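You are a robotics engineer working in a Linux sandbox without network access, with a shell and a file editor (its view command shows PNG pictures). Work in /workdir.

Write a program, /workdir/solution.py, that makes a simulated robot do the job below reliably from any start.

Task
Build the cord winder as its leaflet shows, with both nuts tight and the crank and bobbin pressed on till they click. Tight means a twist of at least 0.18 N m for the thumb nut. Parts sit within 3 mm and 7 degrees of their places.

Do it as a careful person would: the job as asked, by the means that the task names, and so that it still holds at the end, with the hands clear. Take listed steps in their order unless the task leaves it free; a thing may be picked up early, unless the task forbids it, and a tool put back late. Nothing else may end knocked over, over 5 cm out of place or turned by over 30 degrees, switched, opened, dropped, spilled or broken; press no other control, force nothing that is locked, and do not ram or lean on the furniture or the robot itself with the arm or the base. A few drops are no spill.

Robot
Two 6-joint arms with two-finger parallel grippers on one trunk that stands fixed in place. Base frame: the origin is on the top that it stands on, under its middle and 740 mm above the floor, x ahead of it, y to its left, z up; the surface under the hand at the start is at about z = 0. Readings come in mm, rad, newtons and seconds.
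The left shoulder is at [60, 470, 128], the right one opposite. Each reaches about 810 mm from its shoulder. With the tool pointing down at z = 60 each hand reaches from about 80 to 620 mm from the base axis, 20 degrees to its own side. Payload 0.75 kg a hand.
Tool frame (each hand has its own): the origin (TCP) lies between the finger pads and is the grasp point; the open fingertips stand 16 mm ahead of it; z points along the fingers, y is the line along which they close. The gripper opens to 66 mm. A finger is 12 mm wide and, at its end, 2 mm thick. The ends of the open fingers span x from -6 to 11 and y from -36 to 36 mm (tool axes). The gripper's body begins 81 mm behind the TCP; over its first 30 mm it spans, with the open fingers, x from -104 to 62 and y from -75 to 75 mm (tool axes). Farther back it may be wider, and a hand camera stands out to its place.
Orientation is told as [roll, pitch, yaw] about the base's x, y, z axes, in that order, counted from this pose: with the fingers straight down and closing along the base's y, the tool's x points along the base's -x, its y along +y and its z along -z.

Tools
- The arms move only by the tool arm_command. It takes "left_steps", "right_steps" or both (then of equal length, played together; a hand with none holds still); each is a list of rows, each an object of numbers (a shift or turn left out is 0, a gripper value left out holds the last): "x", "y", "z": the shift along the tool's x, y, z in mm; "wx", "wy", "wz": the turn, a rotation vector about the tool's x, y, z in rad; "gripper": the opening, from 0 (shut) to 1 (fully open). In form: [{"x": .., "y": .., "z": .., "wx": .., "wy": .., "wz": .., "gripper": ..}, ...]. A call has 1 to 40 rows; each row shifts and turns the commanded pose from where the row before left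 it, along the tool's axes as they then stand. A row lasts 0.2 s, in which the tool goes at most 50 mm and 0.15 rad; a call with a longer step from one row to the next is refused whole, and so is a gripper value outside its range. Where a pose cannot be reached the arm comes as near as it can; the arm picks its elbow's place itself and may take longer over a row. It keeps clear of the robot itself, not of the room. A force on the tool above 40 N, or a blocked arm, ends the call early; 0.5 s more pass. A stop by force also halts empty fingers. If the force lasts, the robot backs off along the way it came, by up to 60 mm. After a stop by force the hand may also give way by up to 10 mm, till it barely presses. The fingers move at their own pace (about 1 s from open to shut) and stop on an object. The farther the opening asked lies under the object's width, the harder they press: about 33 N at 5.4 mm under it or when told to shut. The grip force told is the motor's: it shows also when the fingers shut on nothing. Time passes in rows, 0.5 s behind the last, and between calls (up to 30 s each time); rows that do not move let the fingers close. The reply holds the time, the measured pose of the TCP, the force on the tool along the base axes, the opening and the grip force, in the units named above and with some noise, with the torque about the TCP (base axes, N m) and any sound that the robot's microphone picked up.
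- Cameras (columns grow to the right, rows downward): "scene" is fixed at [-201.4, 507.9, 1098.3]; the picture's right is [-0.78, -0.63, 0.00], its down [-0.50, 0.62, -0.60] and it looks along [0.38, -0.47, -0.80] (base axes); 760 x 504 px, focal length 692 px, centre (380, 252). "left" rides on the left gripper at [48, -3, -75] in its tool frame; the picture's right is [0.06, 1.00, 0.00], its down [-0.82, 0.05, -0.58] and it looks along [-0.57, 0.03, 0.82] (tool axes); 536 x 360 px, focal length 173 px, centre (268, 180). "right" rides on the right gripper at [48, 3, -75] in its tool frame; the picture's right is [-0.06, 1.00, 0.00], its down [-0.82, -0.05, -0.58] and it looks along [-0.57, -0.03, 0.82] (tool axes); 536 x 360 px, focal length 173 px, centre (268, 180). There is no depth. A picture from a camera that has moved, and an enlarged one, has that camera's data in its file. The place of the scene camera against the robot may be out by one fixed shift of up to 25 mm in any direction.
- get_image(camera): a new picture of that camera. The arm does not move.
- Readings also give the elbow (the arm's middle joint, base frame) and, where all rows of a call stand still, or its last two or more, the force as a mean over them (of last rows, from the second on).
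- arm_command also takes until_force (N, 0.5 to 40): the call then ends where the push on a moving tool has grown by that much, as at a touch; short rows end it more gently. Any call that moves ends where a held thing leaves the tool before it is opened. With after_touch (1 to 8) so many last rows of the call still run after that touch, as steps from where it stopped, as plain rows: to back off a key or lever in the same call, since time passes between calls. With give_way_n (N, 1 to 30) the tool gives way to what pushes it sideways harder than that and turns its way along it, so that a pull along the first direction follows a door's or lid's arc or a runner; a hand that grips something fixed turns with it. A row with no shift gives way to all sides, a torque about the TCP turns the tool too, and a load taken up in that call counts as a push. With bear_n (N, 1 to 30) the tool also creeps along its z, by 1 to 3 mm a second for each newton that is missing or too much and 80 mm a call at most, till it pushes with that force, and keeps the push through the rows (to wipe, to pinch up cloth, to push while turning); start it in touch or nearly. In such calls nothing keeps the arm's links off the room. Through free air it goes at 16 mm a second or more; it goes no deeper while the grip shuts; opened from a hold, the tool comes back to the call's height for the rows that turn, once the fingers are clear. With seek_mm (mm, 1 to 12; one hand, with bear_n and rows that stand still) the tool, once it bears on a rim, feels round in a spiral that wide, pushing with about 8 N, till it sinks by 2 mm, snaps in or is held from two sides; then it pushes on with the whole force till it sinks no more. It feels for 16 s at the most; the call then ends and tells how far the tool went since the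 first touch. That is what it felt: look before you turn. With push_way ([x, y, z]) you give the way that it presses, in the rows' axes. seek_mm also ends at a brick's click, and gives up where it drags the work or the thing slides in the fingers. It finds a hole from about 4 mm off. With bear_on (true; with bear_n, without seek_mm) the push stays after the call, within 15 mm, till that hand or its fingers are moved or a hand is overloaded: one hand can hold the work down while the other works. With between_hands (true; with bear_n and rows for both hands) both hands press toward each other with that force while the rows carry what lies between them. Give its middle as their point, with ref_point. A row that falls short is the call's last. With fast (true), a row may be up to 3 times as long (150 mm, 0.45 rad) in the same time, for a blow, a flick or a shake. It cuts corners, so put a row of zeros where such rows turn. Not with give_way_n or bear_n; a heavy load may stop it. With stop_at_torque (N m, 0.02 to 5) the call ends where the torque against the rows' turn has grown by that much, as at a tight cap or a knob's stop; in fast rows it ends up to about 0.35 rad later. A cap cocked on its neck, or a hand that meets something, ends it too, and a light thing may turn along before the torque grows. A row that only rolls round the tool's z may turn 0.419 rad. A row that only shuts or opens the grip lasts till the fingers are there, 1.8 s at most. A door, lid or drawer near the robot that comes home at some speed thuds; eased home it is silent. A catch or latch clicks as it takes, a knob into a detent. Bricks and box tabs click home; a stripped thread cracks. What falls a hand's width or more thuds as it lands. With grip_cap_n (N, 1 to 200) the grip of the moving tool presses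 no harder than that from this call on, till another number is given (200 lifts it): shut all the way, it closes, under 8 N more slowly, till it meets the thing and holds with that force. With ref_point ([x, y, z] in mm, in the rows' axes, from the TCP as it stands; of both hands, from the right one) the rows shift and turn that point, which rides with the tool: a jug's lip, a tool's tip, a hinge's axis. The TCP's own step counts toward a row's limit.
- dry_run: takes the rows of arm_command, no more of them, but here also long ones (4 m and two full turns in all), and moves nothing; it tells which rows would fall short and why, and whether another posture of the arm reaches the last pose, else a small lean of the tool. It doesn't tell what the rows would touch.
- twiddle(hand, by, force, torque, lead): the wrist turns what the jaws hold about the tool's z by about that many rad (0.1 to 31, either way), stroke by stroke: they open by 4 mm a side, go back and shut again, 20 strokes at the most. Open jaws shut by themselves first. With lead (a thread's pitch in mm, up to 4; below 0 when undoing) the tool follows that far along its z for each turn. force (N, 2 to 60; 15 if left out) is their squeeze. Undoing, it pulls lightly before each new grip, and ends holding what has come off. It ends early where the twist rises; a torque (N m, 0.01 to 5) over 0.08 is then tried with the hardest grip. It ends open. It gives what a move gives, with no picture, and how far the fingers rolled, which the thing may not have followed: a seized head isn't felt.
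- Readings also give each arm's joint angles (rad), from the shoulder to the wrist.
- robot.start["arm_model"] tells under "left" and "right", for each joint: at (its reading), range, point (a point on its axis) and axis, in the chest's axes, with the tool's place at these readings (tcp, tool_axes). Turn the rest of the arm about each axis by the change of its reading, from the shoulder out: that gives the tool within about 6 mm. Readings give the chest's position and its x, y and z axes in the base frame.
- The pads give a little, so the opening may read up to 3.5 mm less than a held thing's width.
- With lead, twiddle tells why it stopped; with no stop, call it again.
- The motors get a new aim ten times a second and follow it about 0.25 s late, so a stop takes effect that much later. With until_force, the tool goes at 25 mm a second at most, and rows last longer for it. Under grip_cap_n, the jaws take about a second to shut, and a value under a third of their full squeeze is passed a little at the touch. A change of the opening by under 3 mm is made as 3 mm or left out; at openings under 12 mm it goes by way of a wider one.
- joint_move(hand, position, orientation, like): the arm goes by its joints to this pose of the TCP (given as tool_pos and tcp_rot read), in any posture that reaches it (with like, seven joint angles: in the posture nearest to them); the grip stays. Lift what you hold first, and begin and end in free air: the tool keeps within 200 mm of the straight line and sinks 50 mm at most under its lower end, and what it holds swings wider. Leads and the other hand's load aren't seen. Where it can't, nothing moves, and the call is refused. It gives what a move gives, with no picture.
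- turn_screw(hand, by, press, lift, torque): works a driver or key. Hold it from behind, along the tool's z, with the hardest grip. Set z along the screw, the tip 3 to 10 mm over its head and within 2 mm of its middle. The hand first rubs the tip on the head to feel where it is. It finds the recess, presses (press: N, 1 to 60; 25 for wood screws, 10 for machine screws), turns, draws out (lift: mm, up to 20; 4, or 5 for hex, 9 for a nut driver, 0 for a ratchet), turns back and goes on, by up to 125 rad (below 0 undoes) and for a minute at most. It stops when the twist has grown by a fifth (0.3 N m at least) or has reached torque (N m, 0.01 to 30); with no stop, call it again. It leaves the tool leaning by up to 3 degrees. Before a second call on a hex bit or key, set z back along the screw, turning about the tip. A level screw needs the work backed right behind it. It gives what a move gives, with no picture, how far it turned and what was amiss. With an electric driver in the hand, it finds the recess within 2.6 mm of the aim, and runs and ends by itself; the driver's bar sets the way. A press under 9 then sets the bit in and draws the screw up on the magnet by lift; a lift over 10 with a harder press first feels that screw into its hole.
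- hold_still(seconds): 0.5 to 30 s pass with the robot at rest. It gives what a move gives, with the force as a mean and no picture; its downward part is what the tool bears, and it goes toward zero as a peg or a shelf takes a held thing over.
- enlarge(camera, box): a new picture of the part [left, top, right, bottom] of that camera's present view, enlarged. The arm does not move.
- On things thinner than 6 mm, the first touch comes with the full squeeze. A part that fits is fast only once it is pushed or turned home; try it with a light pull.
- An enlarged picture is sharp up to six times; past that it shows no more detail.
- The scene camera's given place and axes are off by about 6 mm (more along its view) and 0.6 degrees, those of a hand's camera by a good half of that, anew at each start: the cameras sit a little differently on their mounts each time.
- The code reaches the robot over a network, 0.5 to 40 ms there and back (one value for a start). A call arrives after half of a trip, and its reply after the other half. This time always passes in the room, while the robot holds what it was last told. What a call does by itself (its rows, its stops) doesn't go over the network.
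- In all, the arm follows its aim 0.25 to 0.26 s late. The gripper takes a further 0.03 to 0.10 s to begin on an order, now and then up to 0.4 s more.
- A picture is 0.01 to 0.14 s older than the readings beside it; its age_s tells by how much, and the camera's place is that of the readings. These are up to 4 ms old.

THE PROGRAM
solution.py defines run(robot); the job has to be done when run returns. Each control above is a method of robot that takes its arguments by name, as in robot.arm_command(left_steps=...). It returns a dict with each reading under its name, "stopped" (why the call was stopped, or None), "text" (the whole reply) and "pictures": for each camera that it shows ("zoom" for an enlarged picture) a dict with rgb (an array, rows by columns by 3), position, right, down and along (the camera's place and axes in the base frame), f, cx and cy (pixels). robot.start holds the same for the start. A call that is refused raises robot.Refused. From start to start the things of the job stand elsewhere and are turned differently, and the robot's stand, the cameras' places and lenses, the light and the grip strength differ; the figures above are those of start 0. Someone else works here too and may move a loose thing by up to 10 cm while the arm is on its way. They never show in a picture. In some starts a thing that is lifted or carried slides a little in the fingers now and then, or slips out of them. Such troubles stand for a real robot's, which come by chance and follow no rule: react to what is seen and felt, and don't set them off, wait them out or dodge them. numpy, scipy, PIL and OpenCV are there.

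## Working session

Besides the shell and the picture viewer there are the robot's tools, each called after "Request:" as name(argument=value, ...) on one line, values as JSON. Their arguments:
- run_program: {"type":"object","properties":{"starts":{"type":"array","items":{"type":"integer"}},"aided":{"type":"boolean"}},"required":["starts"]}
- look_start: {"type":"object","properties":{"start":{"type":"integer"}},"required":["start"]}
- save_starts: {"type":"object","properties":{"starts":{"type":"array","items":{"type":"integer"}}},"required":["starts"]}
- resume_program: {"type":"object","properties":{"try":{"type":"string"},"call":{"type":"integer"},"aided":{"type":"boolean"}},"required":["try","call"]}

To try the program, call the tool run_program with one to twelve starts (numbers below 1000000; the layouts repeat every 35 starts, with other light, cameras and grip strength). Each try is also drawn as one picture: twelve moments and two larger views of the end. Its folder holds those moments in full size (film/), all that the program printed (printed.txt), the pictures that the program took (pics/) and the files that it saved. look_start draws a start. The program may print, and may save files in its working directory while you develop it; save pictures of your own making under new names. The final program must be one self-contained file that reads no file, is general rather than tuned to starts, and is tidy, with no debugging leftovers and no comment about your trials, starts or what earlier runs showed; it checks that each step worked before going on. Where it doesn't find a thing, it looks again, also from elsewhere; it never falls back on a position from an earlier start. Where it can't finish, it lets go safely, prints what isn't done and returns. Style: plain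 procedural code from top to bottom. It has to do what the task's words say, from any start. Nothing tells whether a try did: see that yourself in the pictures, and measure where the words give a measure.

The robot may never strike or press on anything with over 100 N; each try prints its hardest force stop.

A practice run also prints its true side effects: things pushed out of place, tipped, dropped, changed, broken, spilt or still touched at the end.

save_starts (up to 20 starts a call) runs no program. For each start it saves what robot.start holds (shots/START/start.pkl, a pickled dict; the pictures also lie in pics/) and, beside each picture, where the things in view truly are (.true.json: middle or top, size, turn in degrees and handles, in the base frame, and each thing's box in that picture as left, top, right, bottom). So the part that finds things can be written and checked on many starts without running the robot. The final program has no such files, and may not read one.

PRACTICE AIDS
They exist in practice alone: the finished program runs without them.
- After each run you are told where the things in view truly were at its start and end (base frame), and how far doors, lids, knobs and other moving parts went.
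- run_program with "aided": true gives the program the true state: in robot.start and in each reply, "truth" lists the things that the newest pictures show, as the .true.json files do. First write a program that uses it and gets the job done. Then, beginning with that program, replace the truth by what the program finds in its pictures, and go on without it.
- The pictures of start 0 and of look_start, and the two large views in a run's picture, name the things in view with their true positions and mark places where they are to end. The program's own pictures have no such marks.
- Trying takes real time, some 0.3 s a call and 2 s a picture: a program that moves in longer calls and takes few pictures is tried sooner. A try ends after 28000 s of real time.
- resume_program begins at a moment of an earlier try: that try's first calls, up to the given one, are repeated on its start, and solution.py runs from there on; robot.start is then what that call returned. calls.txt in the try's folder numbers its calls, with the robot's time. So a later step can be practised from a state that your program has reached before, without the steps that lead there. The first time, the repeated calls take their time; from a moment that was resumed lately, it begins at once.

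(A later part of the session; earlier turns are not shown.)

```bash
cd /workdir && cat src/10_geometry.py src/20_models.py src/40_pictures.py
```

```text
"""Builds the cord winder of the leaflet with two arms and their hand cameras.

Everything is found by fitting outlines of simple solid models to pictures.
Lengths are in mm, angles in rad, and a pose is a 4 x 4 matrix.
"""
from contextlib import suppress

import cv2
import numpy as np
from scipy.optimize import least_squares
from scipy.spatial import ConvexHull, cKDTree
from scipy.spatial.transform import Rotation

inv, norm, PI = np.linalg.inv, np.linalg.norm, np.pi


# ---------------------------------------------------------------- geometry

def turn(vector):
    return cv2.Rodrigues(np.array(vector, float))[0]


def placed(rotation, position):
    result = np.eye(4)
    result[:3, :3], result[:3, 3] = rotation, position
    return result


def pose(x=0.0, y=0.0, z=0.0, rx=0.0, ry=0.0, rz=0.0):
    """A shift and a rotation vector as a pose."""
    return placed(turn([rx, ry, rz]), (x, y, z))


def numbers(frame):
    """The shift and the rotation vector of a pose."""
    return np.r_[frame[:3, 3], Rotation.from_matrix(frame[:3, :3]).as_rotvec()]


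def moved(frame, points):
    return np.asarray(points, float) @ frame[:3, :3].T + frame[:3, 3]


def gap(a, b):
    """The shift and turn from pose a to pose b, along the base axes."""
    return numbers(placed(b[:3, :3] @ a[:3, :3].T, b[:3, 3] - a[:3, 3]))


def wrapped(angle, period=2 * PI):
    return (angle + period / 2) % period - period / 2


def heading(frame):
    return np.arctan2(frame[1, 0], frame[0, 0])


def tilt(frame):
    return np.arccos(np.clip(frame[2, 2], -1, 1))


def flat(frame):
    """Whether a pose is upright or upside down."""
    return abs(frame[2, 2]) > 0.995


def raised(frame, height):
    return pose(z=height) @ frame


def level(frame):
    """The pose under this one that lies flat on the table."""
    return pose(frame[0, 3], frame[1, 3], rz=heading(frame))


def solid(points, paint):
    """The convex hull of some points, with its colour."""
    points = np.array(points, float)
    hull = ConvexHull(points)
    middle = points.mean(0)
    return dict(points=points, planes=np.unique(hull.equations.round(4), axis=0), paint=paint,
                middle=middle, size=norm(points - middle, axis=1).max())


def lathe(profile, paint, x=0.0, y=0.0, sides=40):
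    """A round solid from (radius, height) pairs."""
    angles = np.arange(sides) * 2 * PI / sides
    return solid([(x + r * np.cos(a), y + r * np.sin(a), z) for r, z in profile for a in angles], paint)


def drum(radius, low, high, paint, bevel=0.0, x=0.0, y=0.0):
    return lathe([(radius - bevel, low), (radius, low + bevel), (radius, high - bevel), (radius - bevel, high)],
                 paint, x, y)


def block(xs, ys, zs, paint, rounding=0.0):
    quarter = np.linspace(0, PI / 2, 4 if rounding else 1)
    corner = np.array([(np.cos(a) * np.cos(b), np.sin(a) * np.cos(b), np.sin(b)) for a in quarter for b in quarter])
    return solid(np.vstack([(xs[i], ys[j], zs[k]) + rounding * (corner - 1) * (2 * np.array([i, j, k]) - 1)
                            for i, j, k in np.ndindex(2, 2, 2)]), paint)


def corners(solids):
    return np.vstack([piece['points'] for piece in solids])


def clearance(points, obstacles):
    """About how far each point lies outside all the (solids, pose) obstacles."""
    least = np.full(len(points), np.inf)
    for solids, frame in obstacles:
        local = moved(inv(frame), points)
        for piece in solids:
            least = np.minimum(least, (local @ piece['planes'][:, :3].T + piece['planes'][:, 3]).max(1))
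    return least


# ---------------------------------------------------------------- models

DOWN = pose(ry=PI)
FINGER_TIP = 16.0


def finger(side):
    wedge = [(x, side * y, z) for xs, ys, z in (((-1.3, 8.7), (0, 1.57), FINGER_TIP), ((-19.2, 18.8), (4.65, 24.2), -35))
             for x in xs for y in ys]
    root = [(x, side * y, z) for x, z in ((-19.5, -35), (19, -35), (26, -41), (29, -50), (27, -57), (20, -81),
                                          (-25, -81), (-27, -55)) for y in (4.7, 26)]
    return [solid(wedge, 'finger'), solid(root, 'finger'), block((-25, 29), sorted((side * 20, side * 62)), (-81, -46), 'finger')]


FINGERS = {side: finger(side) for side in (1, -1)}

BOARD_TOP = 20.0
# Each pin: x, y, radius and the height of its tip, in the frame of the board.
PINS = dict(stud_a=(-118, 0, 2.95, 63), stud_b=(72, 0, 2.95, 63), large=(-63, 0, 2.93, 43), medium=(-5.4, 0, 2.93, 55),
            small=(31.2, 0, 2.93, 43), spool=(110, 34, 4.03, 66), guide=(110, -38, 2.98, 40))
SHAFTS = dict(large_shaft=(-63, 0, 4, 81), small_shaft=(31.2, 0, 4, 83))
SLAB = [block((-139.8, 139.8), (-61.86, 61.86), (2.2, BOARD_TOP), 'wood', 2.7)]
PALM = [block((-104, 64), (-75, 75), (-150, -81), 'finger'), block((25, 72), (-25, 25), (-110, -62), 'finger'),
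        block((-55, 55), (-50, 50), (-240, -150), 'finger')]


def pin(x, y, radius, tip):
    return lathe([(radius, BOARD_TOP), (radius, tip - 2.7), (radius - 0.75, tip)], 'steel', x, y, 20)


def rims(height, *radii, x=0.0, y=0.0):
    """Level circles that show as edges but hide nothing."""
    return [drum(radius, height - 0.02, height, 'glass', x=x, y=y) for radius in radii]


BOARD = SLAB + [pin(*measures) for measures in PINS.values()]
SMALL_HOLES, LARGE_HOLES = (-95, 17.6, 95), (-40, 54.2)
COVER_HOLES = [rim for x in SMALL_HOLES + LARGE_HOLES for height in (0, 6) for rim in rims(height, 3.5 + 3 * (x in LARGE_HOLES), x=x)]


def gear(teeth, flank, paint):
    """A toothed wheel with its hub; flank holds (radius, half width) pairs of a tooth, from its root out."""
    tooth = np.array([(r, side * w, z) for r, w in flank for side in (1, -1) for z in (0, 8)])
    return ([solid(moved(pose(rz=2 * PI * k / teeth), tooth), paint) for k in range(teeth)]
            + [drum(flank[0][0] + 1, 0, 8, paint), drum(9, 7, 17, paint, 0.5)])


def shaft(shoulder, tip):
    return [lathe([(6, 16), (6, shoulder - 0.5), (5.5, shoulder)], 'steel', sides=24),
            lathe([(4, shoulder - 1), (4, tip - 1.7), (3.1, tip)], 'steel', sides=24)]


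EYE = [solid([((5 + np.cos(b)) * np.cos(a), np.sin(b), 49.1 + (5 + np.cos(b)) * np.sin(a))
              for a in np.linspace(k, k + 1, 3) * PI / 6 for b in np.arange(8) * PI / 4], 'steel') for k in range(12)]

# Each kind of part, standing on its own origin with its bore along z:
#   paints: the colours that it is found by;  period: the turn about z after which it looks the same, 0 if round;
#   width, hold, bite: where the fingers close on it, and how far their tips reach past that height;
#   rolls: the turns about x at which it can also lie;  lying: the width, and x and z of the point to take it by then;
#   teeter: a tilt from which it surely drops back on its foot.
KINDS = dict(
    bush=dict(solids=[drum(9.03, 0, 8, 'flank', 0.5), drum(8.52, 7.9, 8, 'white'), drum(3.97, 8, 8.02, 'hole')] + rims(0.02, 3.97),
              paints=['white'], period=0, width=18, hold=4.8, bite=3.5, teeter=0.4, rolls=[90], lying=(18, 0, 4)),
    pillar=dict(solids=[drum(8, 0, 26, 'black', 0.45)] + rims(26, 4.03, 7.55) + rims(0.02, 4.03, 7.55),
                paints=['black'], period=0, width=16, hold=19, bite=7, teeter=0.17, rolls=[90], lying=(16, 0, 17)),
    large=dict(solids=gear(24, [(31.5, 2.87), (34.5, 2.34), (36.5, 1.85), (38.72, 0.78)], 'purple') + shaft(41.2, 53),
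               paints=['purple'], period=2 * PI / 24, width=18, hold=13.5, bite=3.8, teeter=0.7, rolls=[128], lying=(12, 0, 28)),
    medium=dict(solids=gear(14, [(16.4, 2.13), (19.9, 2.21), (21.7, 1.79), (23.7, 0.8)], 'yellow') + rims(17, 3.97, 8.5) + rims(0.02, 3.97),
                paints=['yellow'], period=2 * PI / 14, width=18, hold=13.5, bite=3.8, teeter=0.8, rolls=[180, 90, 148], lying=(46, 0, 4)),
    small=dict(solids=gear(10, [(10.4, 2.02), (14.06, 2.12), (15.8, 1.62), (17.7, 0.8)], 'teal') + shaft(26, 55),
               paints=['teal'], period=2 * PI / 10, width=18, hold=13.5, bite=3.8, teeter=0.25, rolls=[106], lying=(8, 0, 37)),
    cover=dict(solids=[block((-109, 109), (-20, 20), (0, 6), 'glass')] + COVER_HOLES,
               paints=[], period=2 * PI, width=40, hold=3, bite=7, teeter=0, rolls=[], lying=None),
    nut=dict(solids=[drum(12.85, 3.6, 13, 'brass', 0.6), drum(8, 0, 4.5, 'brass')] + rims(13, 4.03) + rims(0.02, 4.03, 7.6),
             paints=['brass'], period=0, width=26, hold=8.5, bite=4.5, teeter=0.3, rolls=[180, 90], lying=(26, 0, 8.5)),
    bobbin=dict(solids=[drum(19, 0, 3, 'blue', 0.5), drum(19, 27, 30, 'blue', 0.5), drum(9, 1, 29, 'blue')]
                + rims(30, 4.92, 18.5) + rims(0.02, 4.92, 18.5),
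                paints=['blue'], period=0, width=38, hold=28.5, bite=8, teeter=0.35, rolls=[90], lying=(38, 0, 28.5)),
    crank=dict(solids=[drum(11, 0, 13.6, 'red', 0.5), block((5, 47), (-6.85, 6.85), (0, 8.2), 'red', 1.2),
                       lathe([(2.7, 7.3), (8.05, 19.1), (8.5, 30.4), (6.2, 35.8)], 'pale', 38.1)],
               paints=['red', 'pale'], period=2 * PI, width=22, hold=7, bite=5, teeter=0.3, rolls=[90, -90], lying=(16.5, 38.1, 25)),
    guide=dict(solids=[lathe([(8.4, 0), (9, 0.6), (9, 30.1), (4, 36)], 'green'), drum(1, 35, 44, 'steel')] + EYE,
               paints=['green'], period=PI, width=18, hold=22, bite=7, teeter=0.12, rolls=[90], lying=(18, 0, 22)),
    spool=dict(solids=[drum(21, 0, 3.9, 'pale', 0.4), drum(21, 46.1, 50, 'pale', 0.4), drum(19, 3.9, 46.1, 'pink')]
               + rims(50, 5.15) + rims(0.02, 5.15),
               paints=['pale', 'pink'], period=0, width=42, hold=48, bite=9, teeter=0.3, rolls=[90], lying=(38, 0, 30)))
# These look the same from both ends.
REVERSIBLE = ('bush', 'pillar', 'bobbin', 'spool')


def build_step(name, kind, onto, height, yaw=None):
    """A part's seat in the frame of the board, its pin, and the heights between which its bores meet their pins."""
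    step = dict(name=name, kind=kind, keyed=yaw is not None)
    if kind == 'cover':
        return dict(step, seat=pose(-23, 0, height), pin=None, entry=69.2, last=63, bores=[(-95, 0, 0), (95, 0, 0)])
    x, y, _, tip = measures = {**PINS, **SHAFTS}[onto]
    return dict(step, seat=pose(x, y, height, rz=yaw or 0), pin=measures, entry=tip, last=tip, bores=[(0, 0, 0)])


STEPS = [build_step(*row) for row in (
    ('bush for the large gear', 'bush', 'large', 20), ('bush for the medium gear', 'bush', 'medium', 20),
    ('bush for the small gear', 'bush', 'small', 20),
    ('large gear', 'large', 'large', 28), ('medium gear', 'medium', 'medium', 28), ('small gear', 'small', 'small', 28),
    ('first pillar', 'pillar', 'stud_a', 20), ('second pillar', 'pillar', 'stud_b', 20),
    ('cover', 'cover', None, 46, 0),
    ('first thumb nut', 'nut', 'stud_a', 52), ('second thumb nut', 'nut', 'stud_b', 52),
    ('bobbin', 'bobbin', 'small_shaft', 55), ('crank', 'crank', 'large_shaft', 69.6, 0),
    ('cord guide', 'guide', 'guide', 20, PI / 2), ('cord spool', 'spool', 'spool', 20))]


def thing(part, within=np.eye(4)):
    """A part's solids and pose. A part is a dict with its kind and its pose in the base, the tool or the board."""
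    return KINDS[part['kind']]['solids'], within @ part['pose']


def tallness(name):
    return corners(KINDS[name]['solids'])[:, 2].max()


def end_for_end(part):
    """The pose that a reversible part has if its other end counts as the top."""
    return part['pose'] @ pose(z=tallness(part['kind']), rx=PI)


def middle(part):
    """The middle of a part's box, in the base frame."""
    points = corners(KINDS[part['kind']]['solids'])
    return moved(part['pose'], (points.min(0) + points.max(0)) / 2)


# ---------------------------------------------------------------- pictures

WIDTH, HEIGHT = 536, 360
WIDE = [(0, 0, 268, 180), (268, 0, 536, 180), (134, 0, 402, 180), (134, 120, 402, 300)]
CELL = 3.0
GRID = np.dstack(np.meshgrid(np.arange(0, 720, CELL), np.arange(-660, 450, CELL)))


def snap(arm, boxes):
    """Enlarged pictures of these parts of the hand camera's view, taken at rest."""
    read(arm, arm['robot'].hold_still(seconds=0.5))
    tiles = []
    for box in boxes:
        picture = arm['robot'].enlarge(camera=arm['hand'], box=[float(edge) for edge in box])['pictures']['zoom']
        tiles.append(posed(dict(rgb=picture['rgb'], f=picture['f'], centre=np.array([picture['cx'], picture['cy']]),
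                                q=arm['q'], opening=arm['opening'], hand=arm['hand']), arm))
    return tiles


def posed(tile, arm):
    tile['tool'] = true_chain(arm, tile['q'])[0]
    tile['camera'] = tile['tool'] @ arm['mount']
    tile['fingers'] = fingers_at(tile['tool'], tile['opening'])
    return tile


def fingers_at(tool, opening):
    return [(FINGERS[side], tool @ pose(y=side * opening / 2)) for side in (1, -1)]


def pixels(tile, points):
    """Where points of the base frame lie in a picture."""
    local = moved(inv(tile['camera']), points)
    return local[..., :2] / np.maximum(local[..., 2:], 1.0) * tile['f'] + tile['centre']


def on_level(tile, spots, height):
    """Where the rays through some pixels meet a level plane."""
    spots = np.atleast_2d(spots)
    rays = np.c_[(spots - tile['centre']) / tile['f'], np.ones(len(spots))] @ tile['camera'][:3, :3].T
    eye = tile['camera'][:3, 3]
    return eye + rays * ((height - eye[2]) / np.minimum(rays[:, 2], -0.02))[:, None]


def box_around(arm, points, margin):
    """The part of the camera's view that shows these points of the base frame as large as it can."""
    view = dict(camera=tool_pose(arm) @ arm['mount'], f=arm['f'], centre=np.array([WIDTH, HEIGHT]) / 2)
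    spots = np.clip(pixels(view, points), 0, [WIDTH, HEIGHT])
    low, high = spots.min(0) - margin, spots.max(0) + margin
    size = np.array([WIDTH, HEIGHT]) * np.clip(((high - low) / [WIDTH, HEIGHT]).max(), 1 / 6, 0.75)
    corner = np.clip((low + high - size) / 2, 0, [WIDTH, HEIGHT] - size)
    return (*corner, *(corner + size))


def sample(image, spots, border=cv2.BORDER_CONSTANT):
    return cv2.remap(image, (spots - 0.5).astype(np.float32), None, cv2.INTER_LINEAR, borderMode=border)


def stencil(tile, things, paints=None):
    """The pixels that some (solids, pose) things cover; with paints, those where one of these colours is in front."""
    mask = np.zeros(tile['rgb'].shape[:2], np.uint8)
    eye = tile['camera'][:3, 3]
    pieces = [(norm(moved(frame, piece['middle']) - eye), piece, frame) for solids, frame in things for piece in solids]
    for _, piece, frame in sorted(pieces, key=lambda entry: -entry[0]):
        spots = np.clip(pixels(tile, moved(frame, piece['points'])) - 0.5, -20000, 20000)
        wanted = paints is None or piece['paint'] in paints
        if wanted or piece['paint'] != 'glass':
            cv2.fillConvexPoly(mask, cv2.convexHull((spots * 16).astype(np.int32)), int(wanted), shift=4)
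    return mask


def grown(mask, by):
    return cv2.dilate(mask, cv2.getStructuringElement(cv2.MORPH_ELLIPSE, (2 * by + 1, 2 * by + 1)))


# Hue and its tolerance in degrees, and the least and most saturation, all against the grey of the table.
PAINTS = dict(wood=(-43, 19, 0.2, 0.9), pale=(-55, 16, 0.25, 0.95), brass=(-74, 19, 0.3, 1.7), yellow=(-83, 11, 0.7, 9),
              red=(-5, 17, 0.5, 9), pink=(23, 15, 0.35, 9), purple=(59, 16, 0.35, 9), blue=(129, 18, 0.35, 9),
              teal=(180, 18, 0.3, 9), green=(-138, 18, 0.3, 9))


def tinted(tile):
    """Adds each pixel's colour and brightness against the table, and whether the fingers hide it."""
    if 'light' not in tile:
        logs = np.log(cv2.GaussianBlur(tile['rgb'].astype(np.float32), (0, 0), 0.8) + 4)
        colour, light = logs[..., [0, 2]] - logs[..., [1]], logs.mean(2)
        hidden = grown(stencil(tile, tile['fingers']), int(tile['f'] / 45)) > 0
        grey = np.array([0, -0.04])
        for limit in (0.2, 0.1, 0.06):
            plain = ((norm(colour[::4, ::4] - grey, axis=2) < limit) & (light[::4, ::4] > 4.1) & ~hidden[::4, ::4])
            if plain.mean() > 0.02:
                grey = np.median(colour[::4, ::4][plain], axis=0)
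        colour = (colour - grey).astype(np.float32)
        level = np.median(light[::4, ::4][plain]) if plain.any() else 5.0
        table = (np.where(plain, light[::4, ::4], level) * 40).astype(np.uint8)
        table = cv2.resize(cv2.medianBlur(table, 2 * int(tile['f'] / 28) + 1), (WIDTH, HEIGHT)) / np.float32(40)
        tile.update(colour=colour, strength=norm(colour, axis=2), light=light - table, glare=light - level, hidden=hidden,
                    hue=np.degrees(np.arctan2(colour[..., 1], colour[..., 0])))
    return tile


def painted(tile, paint):
    """The pixels that have a part's colour."""
    tinted(tile)
    if paint == 'white':
        mask = (tile['light'] > 0.2) & (tile['strength'] < 0.22)
    elif paint == 'black':
        mask = (tile['light'] < -0.75) & (tile['strength'] < 0.25)
    else:
        hue, tolerance, least, most = PAINTS[paint]
        mask = (abs(wrapped(tile['hue'] - hue, 360)) < tolerance) & (tile['strength'] > least) & (tile['strength'] < most)
    if paint == 'brass':
        # Bright metal mirrors the lamps: what is burnt out counts too, where it borders on brass.
        _, labels = cv2.connectedComponents(grown(np.uint8(tile['rgb'][..., :2].min(2) > 240), 1))
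        mask |= np.isin(labels, labels[(grown(np.uint8(mask), 3) > 0) & (labels > 0)])
    return (mask & ~tile['hidden']).astype(np.uint8)


def contour(piece, eye, spacing):
    """Points along a convex solid's outline as seen from the eye, and the outward normals there."""
    planes = piece['planes']
    ahead = -planes[np.argmax(planes[:, :3] @ eye + planes[:, 3]), :3]
    across = np.cross(ahead, np.eye(3)[np.argmin(abs(ahead))])
    rays = piece['points'] - eye
    spots = np.c_[rays @ across, rays @ np.cross(ahead, across)] / (rays @ ahead)[:, None]
    ring = cv2.convexHull((1000 * (spots - spots.mean(0))).astype(np.float32), returnPoints=False).ravel()
    sides = piece['points'][np.roll(ring, -1)] - piece['points'][ring]
    normals = np.cross(rays[ring], sides)
    lengths = norm(normals, axis=1) / norm(rays[ring], axis=1) + 1e-9
    ends = np.r_[0, np.cumsum(lengths)]
    stations = np.arange(spacing / 2, ends[-1], spacing)
    side = np.searchsorted(ends, stations) - 1
    points = piece['points'][ring[side]] + ((stations - ends[side]) / lengths[side])[:, None] * sides[side]
    normals = normals[side] / (norm(normals[side], axis=1)[:, None] + 1e-12)
    return points, normals * np.sign(((points - piece['middle']) * normals).sum(1))[:, None]


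def crossing(piece, eye, rays, margin):
    """How far along each ray it enters and leaves a solid that is grown by the margin."""
    rate = rays @ piece['planes'][:, :3].T
    along = (margin - piece['planes'][:, :3] @ eye - piece['planes'][:, 3]) / np.where(abs(rate) < 1e-9, 1e-9, rate)
    return np.where(rate < 0, along, -np.inf).max(1), np.where(rate >= 0, along, np.inf).min(1)


def outline(solids, frame, camera, screens, spacing):
    """The visible outline of a model: points, normals and the index of the solid, in the model's own frame."""
    contours = [contour(piece, moved(inv(frame), camera[:3, 3]), spacing) for piece in solids]
    points, normals = (np.vstack(column) for column in zip(*contours))
    owner = np.concatenate([np.full(len(ring), index) for index, (ring, _) in enumerate(contours)])
    paints = np.array([piece['paint'] for piece in solids])[owner]
    seen = np.ones(len(points), bool)
    for number, (pieces, where) in enumerate([(solids, frame)] + screens):
        margin = 1.2 if number else 0.15
        eye = moved(inv(where), camera[:3, 3])
        rays = moved(inv(where) @ frame, points) - eye
        directions = rays / norm(rays, axis=1)[:, None]
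        for index, piece in enumerate(pieces):
            offset = piece['middle'] - eye
            near = seen & (offset @ offset - (directions @ offset) ** 2 < (piece['size'] + 2 * margin) ** 2)
            if number == 0:
                near &= owner != index
            if near.any() and piece['paint'] != 'glass':
                enter, leave = crossing(piece, eye, rays[near], margin)
                seen[near] = ~((enter < leave) & (leave > 0) & ((enter < 0.996) | (paints[near] == piece['paint'])))
    return points[seen], normals[seen], owner[seen]


def edges(tile, spots, normals, shrink):
    """Offsets and strengths of the edges that cross short lines through the spots, in pixels of a shrunk picture."""
    if ('soft', shrink) not in tile:
        tile['soft', shrink] = cv2.GaussianBlur(np.sqrt(tile['rgb'].astype(np.float32) + 8), (0, 0), 0.7 * shrink)
    offsets = np.arange(-10.0, 11.0)
    lines = spots[:, None] + normals[:, None] * offsets[:, None] * shrink
    aside = (normals @ [[0, 1], [-1, 0]])[:, None] * 1.5 * shrink
    values = sum(sample(tile['soft', shrink], lines + k * aside, cv2.BORDER_REPLICATE) for k in (-1, 0, 1)) / 3
    change = (values[:, 2:] - values[:, :-2]) / 2
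    grey = change.mean(2, keepdims=True)
    slope = np.sqrt(grey[..., 0] ** 2 + 4 * ((change - grey) ** 2).sum(2))
    before, here, after = slope[:, :-2], slope[:, 1:-1], slope[:, 2:]
    peak = (here > before) & (here >= after) & (here > 0.05)
    where = offsets[2:-2] + peak * 0.5 * (before - after) / np.minimum(before - 2 * here + after, -1e-6)
    return where, peak * here ** 2 / (here ** 2 + 0.15 ** 2) * np.sqrt(here / (slope.max(1, keepdims=True) + 1e-6))


def matches(points, normals, owner, frame, tile, reach):
    """For the outline points that a picture shows: the lines along which they were sought, and the edges found."""
    view = inv(tile['camera']) @ frame
    local = moved(view, points)
    spots = local[:, :2] / np.maximum(local[:, 2:], 1.0) * tile['f'] + tile['centre']
    shown = np.flatnonzero((local[:, 2] > 10) & (spots > 3).all(1) & (spots < [WIDTH - 3, HEIGHT - 3]).all(1))
    if len(shown) == 0:
        return None
    across = (normals[shown] @ view[:3, :3].T)[:, :2]
    across /= norm(across, axis=1)[:, None]
    span = reach * tile['f'] / np.median(local[shown, 2])
    shrink = int(np.ceil(span / 9))
    where, strength = edges(tile, spots[shown], across, shrink)
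    return dict(tile=tile, points=points[shown], owner=owner[shown], across=across, f=tile['f'] / shrink, span=span / shrink,
                where=where, strength=strength, start=((spots[shown] - tile['centre']) * across).sum(1) / shrink)


def pull(match, frame, sharpness):
    """How the edges pull on the outline: Jacobian, residual and weight of each point, and the scale of the residual."""
    view, points = inv(match['tile']['camera']) @ frame, match['points']
    local = moved(view, points)
    slant = (local[:, :2] * match['across']).sum(1) / local[:, 2]
    offset = slant * match['f'] - match['start']
    width = max(match['span'] / sharpness, 0.8)
    votes = match['strength'] * np.exp(-0.5 * ((match['where'] - offset[:, None]) / width) ** 2)
    total = votes.sum(1)
    gradient = np.c_[match['across'], -slant] * (match['f'] / local[:, 2:]) @ view[:3, :3]
    residual = (votes * match['where']).sum(1) / (total + 1e-9) - offset
    return np.c_[gradient, np.cross(points, gradient)], residual, total / (total + 0.15), 3 * width


def fit(solids, guess, tiles, screens, spread, reaches, spacing=1.0, about=None):
    """Moves a model till its outline lies on the edges in some pictures.

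    spread tells how far the guess may be off along and about the axes of the pose about (else the model's
    own), and reaches how far edges are sought in each round. Returns the pose, how well an edge bears
    out each point of the outline, and the solid that each point belongs to.
    """
    link = np.eye(4) if about is None else inv(about) @ guess
    link = np.block([[link[:3, :3], np.cross(link[:3, 3], link[:3, :3], axisb=0).T], [np.zeros((3, 3)), link[:3, :3]]])
    frame, stiffness = guess, (link.T / np.array(spread, float) ** 2) @ link
    for reach in reaches:
        places = {tile['camera'].tobytes(): tile for tile in tiles}
        outlines = {key: outline(solids, frame, tile['camera'], screens + tile['fingers'], spacing) for key, tile in places.items()}
        found = [match for match in (matches(*outlines[tile['camera'].tobytes()], frame, tile, reach) for tile in tiles) if match]
        if not found:
            return guess, np.zeros(0), np.zeros(0, int)
        for sharpness in (2, 2.5, 3.2, 4, 5):
            system, push, weights = stiffness, -stiffness @ numbers(inv(guess) @ frame), []
            for match in found:
                jacobian, residual, weight, scale = pull(match, frame, sharpness)
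                system = system + (jacobian.T * weight) @ jacobian / scale ** 2
                push = push + jacobian.T @ (weight * residual) / scale ** 2
                weights.append(weight)
            frame = frame @ pose(*np.linalg.solve(system, push))
    return frame, np.concatenate(weights), np.concatenate([match['owner'] for match in found])


def top_view(tiles, evidence, height):
    """The mean evidence of some pictures on a level grid, and how many of them see each cell."""
    points = np.dstack([GRID, np.full(GRID.shape[:2], height)])
    total, count = np.zeros((2,) + GRID.shape[:2], np.float32)
    for tile in tiles:
        spots = pixels(tile, points)
        seen = sample(np.float32(~tinted(tile)['hidden']), spots) * (moved(inv(tile['camera']), points)[..., 2] > 30)
        seen *= np.minimum(1, 300 / norm(points - tile['camera'][:3, 3], axis=2)) ** 4
        total += seen * sample(np.float32(evidence(tile)), spots)
        count += seen
    return total / (count + 0.02), count


def rectangle(image, length, width, rim, turns):
    """The pose and contrast of the rectangle in a top view that stands out most from its rim."""
    best, middle = (-np.inf, None), np.array(image.shape[::-1]) // 2
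    side = int(norm(image.shape))
    inner, outer = (tuple(2 * round((size + extra) / CELL / 2) + 1 for size in (length, width)) for extra in (0, 2 * rim))
    for angle in turns:
        back = np.c_[turn([0, 0, angle])[:2, :2], middle - turn([0, 0, angle])[:2, :2] @ [side // 2, side // 2]]
        turned = cv2.warpAffine(image, back, (side, side), flags=cv2.INTER_LINEAR | cv2.WARP_INVERSE_MAP)
        inside, around = (cv2.boxFilter(turned, -1, size, normalize=False) for size in (inner, outer))
        contrast = inside / np.prod(inner) - (around - inside) / (np.prod(outer) - np.prod(inner))
        _, score, _, spot = cv2.minMaxLoc(contrast)
        if score > best[0]:
            best = score, pose(*(GRID[0, 0] + back @ [*spot, 1] * CELL), rz=angle)
    return best[1], best[0]


def clutter(tile):
    """The pixels that show anything but bare table."""
    light = tinted(tile)['light']
    steps = cv2.morphologyEx(light, cv2.MORPH_GRADIENT, np.ones((3, 3), np.uint8)) > 0.16
    return (tile['strength'] > 0.17) | (light < -0.75) | (light > 0.2) | steps


def glassy(tile, work):
    """How much each pixel has of the cover's faint blue tint, which turns the wood of the work grey."""
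    blue = np.clip((tinted(tile)['colour'] @ [-0.93, 0.37] - 0.02) / 0.1, 0, 1) * (tile['strength'] < 0.35)
    wood = (grown(1 - stencil(tile, work, ['wood']), 3) == 0) & ~tile['hidden']
    if wood.any():
        blue[wood] = tile['strength'][wood] < 0.4 * np.percentile(tile['strength'][wood], 80)
    return blue
```

```bash
cd /workdir && cat src/60_planning.py src/70_handling.py
```

```text
# ---------------------------------------------------------------- choosing how to take a part

PAD_X = 2.0
SPARE = 15.0
TIP_CORNERS = np.array([(x, 0, FINGER_TIP) for x in (-5, 9)], float)
SLAB_TOP = np.array([(x, y, BOARD_TOP - 4) for x in np.linspace(-140, 140, 41) for y in np.linspace(-62, 62, 19)])
# These are screwed or pressed on, for which the hand has to point straight down.
FASTENED = ('nut', 'bobbin', 'crank')


def obstacles(job, part):
    """Points on all the low things that a hand has to stay clear of, but for this part."""
    things = [(BOARD[1:], job['board'])] + assembled(job) + [thing(other) for other in job['loose'] if other is not part]
    litter = job['clutter'][charted(job['room'], job['clutter']) > 0]
    if part is not None:
        litter = litter[clearance(np.c_[litter, np.full(len(litter), middle(part)[2])], [thing(part)]) > 9]
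    points = np.vstack([moved(job['board'], SLAB_TOP), np.c_[litter, np.full(len(litter), 14.0)]]
                       + [moved(frame, corners(solids)) for solids, frame in things]
                       + [moved(frame, corners(solids) * (share, share, 1)) for solids, frame in assembled(job) for share in (0.5, 0.7)])
    return points[np.unique((points / 4).round(), axis=0, return_index=True)[1]]


def hindrance(job, arm, tool, width, points, care=1.0):
    """How bad a pose is for taking hold or letting go: 0 where there is plenty of room, infinite out of reach.

    care tells how much the room round the fingers matters.
    """
    above = raised(tool, 25)
    q = reachable(arm, tool) if stretch(arm, above) < 580 and elbow_room(arm, above) > 17 else None
    if q is None:
        return np.inf
    near = points[norm(points - moved(tool, (0, 0, -80)), axis=1) < 200]
    fingers = clearance(near, fingers_at(tool, width + SPARE)).min(initial=99)
    palm = clearance(near, [(PALM, tool)]).min(initial=99)
    joints = np.minimum(q - arm['range'][:, 0], arm['range'][:, 1] - q).min()
    shortfalls = np.array([care * (9 - fingers) / 3.5, (15 - palm) / 6, (20 - headroom(job, arm, tool)) / 14,
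                           (stretch(arm, above) - 540) / 25, (0.45 - joints) / 0.14, (abs(q[3]) - 0.5) / 0.6])
    return (np.maximum(shortfalls, 0) ** 2).sum()


def standing(part):
    return tilt(part['pose']) < 0.5 or part['kind'] == 'cover'


def holds(part):
    """Where a part can be held: the width, the point in the part's frame, the fingertips' reach past it, and the hand's yaws and leans."""
    name, frame = part['kind'], part['pose']
    kind, all_round, steep = KINDS[name], np.arange(24) * PI / 12, (0, 0.3, 0.45, 0.6, 0.75, 0.87)
    if standing(part):
        places = [(0, (0, PI) if kind['period'] > PI else all_round)]
        # Off its middle, the cover is taken so that its longer end lies in the camera's view.
        places += [(x, [PI * (x > 0)]) for x in (-80, -60, -40, -20, 20, 40, 60, 80) if name == 'cover']
        return [(kind['width'], (x, 0, kind['hold']), kind['bite'], yaws, (0, 0.2, 0.35, 0.5)) for x, yaws in places]
    width, x, z = kind['lying']
    if tilt(frame) > PI - 0.15:
        return [(width, (x, 0, tallness(name) - z if name in REVERSIBLE else z), 6, all_round, steep)]
    along = np.arctan2(frame[1, 2], frame[0, 2]) + np.array([0, PI])
    by_its_ends = (tallness(name), (0, 0, tallness(name) / 2), 6, along + PI / 2, steep[:3])
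    return [(width, (x, 0, z), 6, along, steep)] + [by_its_ends] * (kind['period'] == 0)


def grasps(job, part):
    """The ways to take a part: the tool's lean about the closing line, the width of the grip and the tool's pose."""
    frame, upright = part['pose'], standing(part)
    shape = moved(frame, corners(KINDS[part['kind']]['solids']))
    slope = (frame if tilt(frame) > 0.08 else level(frame))[:3, :3] if upright else np.eye(3)
    for width, spot, bite, yaws, leans in holds(part):
        point = moved(frame, spot)
        over_board = point[2] > BOARD_TOP and clearance(point[None], [(SLAB, job['board'])])[0] < width / 2 + SPARE
        floor = max(BOARD_TOP * over_board, (shape[:, 2].min() + 0.2) * (not upright)) + 0.8
        tips = np.vstack([TIP_CORNERS + (0, side * width / 2, 0) for side in (1, -1)])
        for lean in sorted({side * lean for lean in leans for side in (1, -1)}):
            for yaw in yaws:
                tool = pose(rz=yaw) @ DOWN @ pose(ry=lean) @ pose(x=-PAD_X * (part['kind'] != 'nut'), z=bite - FINGER_TIP)
                tool = raised(tool, upright * max(0, -bite - 0.5 - moved(tool, tips)[:, 2].min()))
                tool = placed(slope, point) @ tool
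                tool = raised(tool, max(0, floor - moved(tool, tips)[:, 2].min()))
                if upright or flat(frame) or clearance(shape, fingers_at(tool, width + 4)).min() > 0:
                    yield lean, width, tool


def off_middle(part, tool):
    """The cost of holding the cover toward one end."""
    return max(0, norm((tool[:3, 3] - middle(part))[:2]) - 10) / 12 * (part['kind'] == 'cover')


def meshing(job, name):
    """The turn on the board at which a gear's teeth fall between those of the gear before it."""
    before = job['built'][-1]
    own, other = KINDS[name]['period'], KINDS[before['kind']]['period']
    return PI + own / 2 - heading(before['pose']) * own / other


def seats(job, step):
    """All the poses on the board in which a part counts as rightly placed."""
    period = KINDS[step['kind']]['period']
    if step['kind'] in ('medium', 'small'):
        yaws = meshing(job, step['kind']) + np.arange(0, 2 * PI - 0.01, period)
    else:
        yaws = np.arange(0, 2 * PI - 0.01, period if step['keyed'] else PI / 12)
    return [step['seat'] @ pose(rz=yaw) for yaw in yaws]


def best_seat(job, arm, step, held, width, points):
    """The cost and pose of the seat that suits a part as it is held."""
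    options = []
    for seat in seats(job, step):
        tool = job['board'] @ seat @ inv(held)
        over = raised(tool, step['entry'] - seat[2, 3] + 8)
        options.append((hindrance(job, arm, tool, width, points) + max(0, stretch(arm, over) - 555) / 8
                        + (np.inf if stretch(arm, over) > 580 else 0), seat))
    return min(options, key=lambda option: option[0])


def free_spots(job, arm, step, radius, points):
    """Bare places on the table with their costs, least where the arm that can reach the part's seat takes it easily."""
    seat = raised(job['board'] @ step['seat'], 60) @ DOWN
    taker = min(job['arms'].values(), key=lambda other: stretch(other, seat))
    spots = GRID[::6, ::6].reshape(-1, 2)
    own, reach = (norm(spots - other['shoulder'][:2], axis=1) for other in (arm, taker))
    free, room = cKDTree(points[:, :2]).query(spots)[0] - radius, charted(job['room'], spots)
    costs = (np.clip((35 - free) / 12, 0, 9) ** 2 + np.clip((135 - room) / 30, 0, 9) ** 2
             + np.clip(abs(reach - 400) / 20 - 6, 0, 5) + np.clip(abs(own - 400) / 50 - 2, 0, 9))
    usable = np.flatnonzero((free > 14) & (room > 70) & (own < 650) & (spots[:, 0] > 90))
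    return [(costs[index], spots[index]) for index in usable[np.argsort(costs[usable])][:40]]


def cramping(job, frame, points):
    """How bad a place is for laying the long cover down."""
    free = (abs(moved(inv(frame), points)[:, :2]) - (109, 20)).max(1).min()
    free = min(free, charted(job['room'], moved(frame, KINDS['cover']['solids'][0]['points'])).min())
    return np.inf if free < 8 else max(0, (35 - free) / 12) ** 2


def righting(job, part, points):
    """The cost of taking up a lying part with the hand leaning toward its top, so that it can be stood up."""
    return min([hindrance(job, arm, tool, width, points) for lean, width, tool in grasps(job, part)
                if abs(lean) == 0.6 and tool[:3, 2] @ part['pose'][:3, 2] < -0.2 for arm in job['arms'].values()], default=50)


def best_spot(job, arm, step, part, held, width, points, limit):
    """The cost and tool pose for setting a part down: upright if that can be, else on its side."""
    kind = KINDS[step['kind']]
    upright = np.arctan2(held[0, 2], -held[2, 2]) if abs(held[1, 2]) < 0.7 else PI / 2
    shape = moved(held, corners(kind['solids']))
    sideways = 6 if tilt(part['pose']) > 2.4 else 13 + 30 * part.get('moves', 0)
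    best = limit, None
    for extra, left in (0, 0), (1, kind['teeter']), (sideways, PI / 2):
        lean = upright - np.sign(upright) * left
        if extra > best[0] or abs(lean) > 0.88 or left > 0 and abs(upright) < 0.6:
            continue
        body = moved(DOWN @ pose(ry=lean), shape)
        centre = (body.min(0) + body.max(0)) / 2
        height = max(0.3 - body[:, 2].min(), 0.5 - moved(DOWN @ pose(ry=lean), TIP_CORNERS)[:, 2].min())
        for cost, spot in free_spots(job, arm, step, min(norm(body[:, :2] - centre[:2], axis=1).max(), 60), points):
            for yaw in np.arange(12) * PI / 6:
                tool = pose(*spot, height, rz=yaw) @ pose(-centre[0], -centre[1]) @ DOWN @ pose(ry=lean)
                total = extra + cost + 2 * abs(lean)
                if total < best[0] and step['kind'] == 'cover':
                    total += cramping(job, tool @ held, points)
                if total < best[0]:
                    total += hindrance(job, arm, tool, width, points)
                if total < best[0] and left > 1:
                    total += righting(job, dict(part, pose=tool @ held), points)
                if total < best[0]:
                    best = total, tool
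    return best


def failures(job, arm, tool):
    """How often a grip like this one has come to nothing."""
    return sum(hand == arm['hand'] and norm(gap(tool, other) / (30, 30, 30, 0.6, 0.6, 0.6)) < 1 for hand, other in job['failed'])


def plan(job, part, step):
    """The cost of taking a part, with the arm and the tool's pose for it and whether it can go straight to its seat."""
    points, upright = obstacles(job, part), standing(part)
    care, aversion = (1, 6) if upright else (2, 2)
    picks = [(hindrance(job, arm, tool, width, points, care) + aversion * abs(lean) + off_middle(part, tool)
              + 10 * failures(job, arm, tool), arm, lean, width, tool)
             for lean, width, tool in grasps(job, part) for arm in job['arms'].values()]
    best, tried = (200, None), set()
    for cost, arm, lean, width, tool in sorted(picks, key=lambda pick: pick[0]):
        if cost >= best[0]:
            break
        held = inv(tool) @ part['pose']
        way = arm['hand'], lean, width, np.sign(held[0, 2].round(1)) * (not upright)
        if upright and (step['keyed'] or way not in tried) and (lean == 0 or step['kind'] not in FASTENED):
            total = cost + best_seat(job, arm, step, held, width, points)[0]
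            if total < best[0]:
                best = total, (arm, tool, True)
        detour = 5 + 6 * part.get('moves', 0) * upright + 100 * (step['kind'] == 'cover')
        if way not in tried and cost + detour < best[0]:
            total, down = best_spot(job, arm, step, part, held, width, points, best[0] - cost - detour)
            if down is not None:
                best = cost + detour + total, (arm, tool, False)
        tried.add(way)
    return best


# ---------------------------------------------------------------- taking and setting down

def close_ups(arm, name, frame, margin):
    """Pictures that show a part at this pose as large as can be; the long cover takes three."""
    points = corners(KINDS[name]['solids'])
    sections = [np.clip(points, (x - 45, -99, -99), (x + 45, 99, 99)) for x in ((-66, 0, 66) if name == 'cover' else (5,))]
    return snap(arm, [box_around(arm, moved(frame, section), margin) for section in sections])


def look_around(job):
    """Surveys the table anew."""
    take_stock(job, survey(job))


def choose(job, step):
    """The loose part that suits a step best, and the plan for taking it."""
    for _ in range(2):
        options = [(*plan(job, part, step), part) for part in job['loose'] if part['kind'] == step['kind']]
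        options = [option for option in options if option[1] is not None]
        if options:
            _, way, part = min(options, key=lambda option: option[0] + 30 * max(0, 1.3 - option[2]['score']))
            return part, way
        look_around(job)
    raise RuntimeError('no %s is found where a hand can get at it' % step['name'])


def find_again(job, arm, part):
    """Looks at a loose part from above and brings the stock up to date. Returns the part if it lies as expected."""
    name, tiles = part['kind'], close_ups(arm, part['kind'], part['pose'], 14)
    found = spot_parts(job, name, [tiles]) + confirmed(job, name, [part['pose']], tiles, tiles)
    if not any(seen['support'] > 0.55 for seen in found):
        job['misses'].append((name, middle(part)))
        found = spot_parts(job, name, [snap(arm, WIDE)])
    found = [seen for seen in found if seen['support'] > 0.55 and seen['score'] > 1.1]
    for seen in found:
        if name in REVERSIBLE and seen['pose'][:3, 2] @ part['pose'][:3, 2] < -0.5:
            seen['pose'] = end_for_end(seen)
    job['loose'] = likely(job, [other for other in job['loose'] if other is not part] + found)
    for seen in job['loose']:
        if any(seen is other for other in found) and norm(middle(seen) - middle(part)) < 45:
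            seen['moves'] = part.get('moves', 0)
            axes = [0, 2] if KINDS[name]['period'] > PI else [2]
            if norm(middle(seen) - middle(part)) < 9 and (seen['pose'][:3, axes] * part['pose'][:3, axes]).sum(0).min() > 0.97:
                return seen
    return None


def like_grasp(job, part, tool):
    """The width and the tool's pose of the grasp that is most like a planned one."""
    _, width, tool = min(grasps(job, part), key=lambda grasp: norm((grasp[2] - tool) * (1, 1, 1, 0.005)))
    return width, tool


def rise(job, arm):
    """Lifts the tool straight up till it and its load are clear of the work."""
    tool = tool_pose(arm)
    for height in tool[2, 3] + 25, job['top'] + hang(arm, tool) + 12:
        goal = lifted(arm, tool, height)
        if goal is not None and goal[2, 3] > tool_pose(arm)[2, 3] + 4:
            slide(arm, goal)


def sink(arm, goal):
    """Lowers the tool to a pose in short steps. Returns whether it got there with nothing in the way."""
    for height in np.arange(0, max(tool_pose(arm)[2, 3] - goal[2, 3] - 5, 1), 15)[::-1]:
        slide(arm, lifted(arm, goal, goal[2, 3] + height))
        if tool_pose(arm)[2, 3] > goal[2, 3] + height + 9:
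            return False
    return True


def holding(arm):
    return arm['load'] is not None and abs(arm['opening'] - arm['load']['opening']) < 4


def sight_load(arm, spread=(2, 0.4, 2, 0.01, 0.06, 0.02)):
    """Measures how the part sits in the fingers."""
    load = arm['load']
    if not holding(arm):
        raise RuntimeError('the %s has slipped from the fingers' % load['kind'])
    tiles = close_ups(arm, load['kind'], tool_pose(arm) @ load['pose'], 8)
    tool = tiles[0]['tool']
    pivot = tool @ pose(PAD_X, 0, 10)
    for reach, swings in (2.5, [0]), (7, [0]), (7, np.arange(-1.5, 1.6, 0.15)):
        frame, support = max((fit_part(KINDS[load['kind']], pivot @ pose(ry=swing) @ inv(pivot) @ tool @ load['pose'], tiles, [],
                                       np.array(spread) * reach / 2.5, reach, pivot) for swing in swings),
                             key=lambda result: result[1])
        if support > 0.55:
            load['pose'] = inv(tool) @ (fit_eye(frame, tiles) if load['kind'] == 'guide' else frame)
            return
    raise RuntimeError('the %s does not sit in the fingers as it should' % load['kind'])


def grip(job, arm, part, tool):
    """Goes down round a part that lies under the hand, and shuts the fingers on it."""
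    width, tool = like_grasp(job, part, tool)
    set_fingers(arm, width + SPARE)
    slide(arm, raised(tool, 9), calm=True)
    tiles = close_ups(arm, part['kind'], part['pose'], 8)
    frame, support = fit_resting(job, part['kind'], [part['pose']], tiles, 3, 1)
    if support < 0.45:
        frame, support = max((frame, support), fit_resting(job, part['kind'], [part['pose']], tiles, 7, 3), key=lambda result: result[1])
    if support < 0.33:
        raise RuntimeError('the %s is not between the fingers' % part['kind'])
    part['pose'] = frame
    _, tool = like_grasp(job, part, tool)
    poise(arm, tool, 5, 1.2, TIP_CORNERS)
    dip(arm, tool[2, 3], 3)
    if tool_pose(arm)[2, 3] > tool[2, 3] + 5.5:
        raise RuntimeError('the fingers do not get down round the %s' % part['kind'])
    held = inv(tool_pose(arm)) @ part['pose']
    set_fingers(arm, 0)
    if not width - 6 < arm['opening'] < width + 3:
        raise RuntimeError('the fingers have missed the %s' % part['kind'])
    job['loose'] = [other for other in job['loose'] if other is not part]
    arm['load'] = dict(part, pose=pose(y=(inv(tool) @ part['pose'] - held)[1, 3]) @ held, opening=arm['opening'], lay=part)


def wedged(job, part, tool):
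    """Whether the cover leans too steeply, or lies too close to something, to be taken like this."""
    room, failed = clearance(obstacles(job, part), fingers_at(tool, KINDS['cover']['width'] + SPARE)).min(), len(job['failed'])
    return tilt(part['pose']) > 0.68 - 0.15 * min(failed, 2) or room < min(2 * failed, 4)


def drag_clear(job, part):
    """Hooks a corner of the shut fingers into a large hole of the cover, and draws it away from the middle of the board."""
    frame, points, options = part['pose'], obstacles(job, part), []
    across = frame[:3, 1] * (1, 1, 0) / norm(frame[:2, 1])
    shift = pose(*(22 * across * np.sign(across @ (middle(part) - job['board'][:3, 3]))))
    for x in LARGE_HOLES:
        for lean, corner in zip((0.35, -0.35), TIP_CORNERS):
            for yaw in np.arange(12) * PI / 6:
                tool = pose(*moved(frame, (x, 0, 2.5)), rz=yaw) @ DOWN @ pose(ry=lean) @ pose(*-corner)
                options += [(sum(hindrance(job, arm, end, -SPARE, points) for end in (tool, shift @ tool)), arm, tool)
                            for arm in job['arms'].values()]
    _, arm, tool = min(options, key=lambda option: option[0])
    travel(job, take_turn(job, arm['hand']), lifted(arm, tool, job['top'] + 26), 0)
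    slide(arm, raised(tool, 14), calm=True)
    poise(arm, tool, 8, 1.5, TIP_CORNERS)
    dip(arm, tool[2, 3], 3)
    slide(arm, shift @ raised(tool, -3), pace=5)
    rise(job, arm)
    part['pose'] = shift @ frame
    job['failed'].clear()


def take(job, step):
    """Picks up a part for a step. Returns the arm, and whether the part can go straight to its seat."""
    for _ in range(6):
        part, (arm, tool, direct) = choose(job, step)
        take_turn(job, arm['hand'])
        travel(job, arm, lifted(arm, tool, job['top'] + 26), FULL_OPENING)
        part = find_again(job, arm, part)
        if part is not None and part['kind'] == 'cover' and wedged(job, part, like_grasp(job, part, tool)[1]):
            drag_clear(job, part)
        elif part is not None:
            job['failed'].append((arm['hand'], tool))
            grip(job, arm, part, tool)
            job['failed'].pop()
            rise(job, arm)
            sight_load(arm, (2, 0.6, 2, 0.02, 0.06, 0.05))
            return arm, direct
    raise RuntimeError('the %s is not where it was seen' % step['name'])


def let_go(job, arm):
    """Opens the fingers just clear of the part, and lifts them away."""
    relax(arm)
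    set_fingers(arm, arm['opening'] + SPARE)
    arm['load'] = None
    rise(job, arm)


def set_down(job, arm, step):
    """Puts the held part on a bare place of the table, from where it is easier to build in."""
    load = arm['load']
    _, tool = best_spot(job, arm, step, load['lay'], load['pose'], arm['opening'], obstacles(job, None), 500)
    if tool is None:
        raise RuntimeError('there is no room to set the %s down' % step['name'])
    travel(job, arm, lifted(arm, tool, job['top'] + hang(arm, tool)))
    with suppress(RuntimeError):
        sight_load(arm)
    goal = raised(tool, hang(arm, tool) - tool[2, 3])
    if sink(arm, raised(goal, 8)):
        poise(arm, goal, 5, 3, TIP_CORNERS)
        dip(arm, goal[2, 3] - 1.5, 3)
    frame = tool_pose(arm) @ load['pose']
    if tilt(frame) < 0.9:
        frame = level(frame)
    let_go(job, arm)
    job['loose'].append(dict(kind=load['kind'], pose=frame, score=1.5, moves=load.get('moves', 0) + 1))
```

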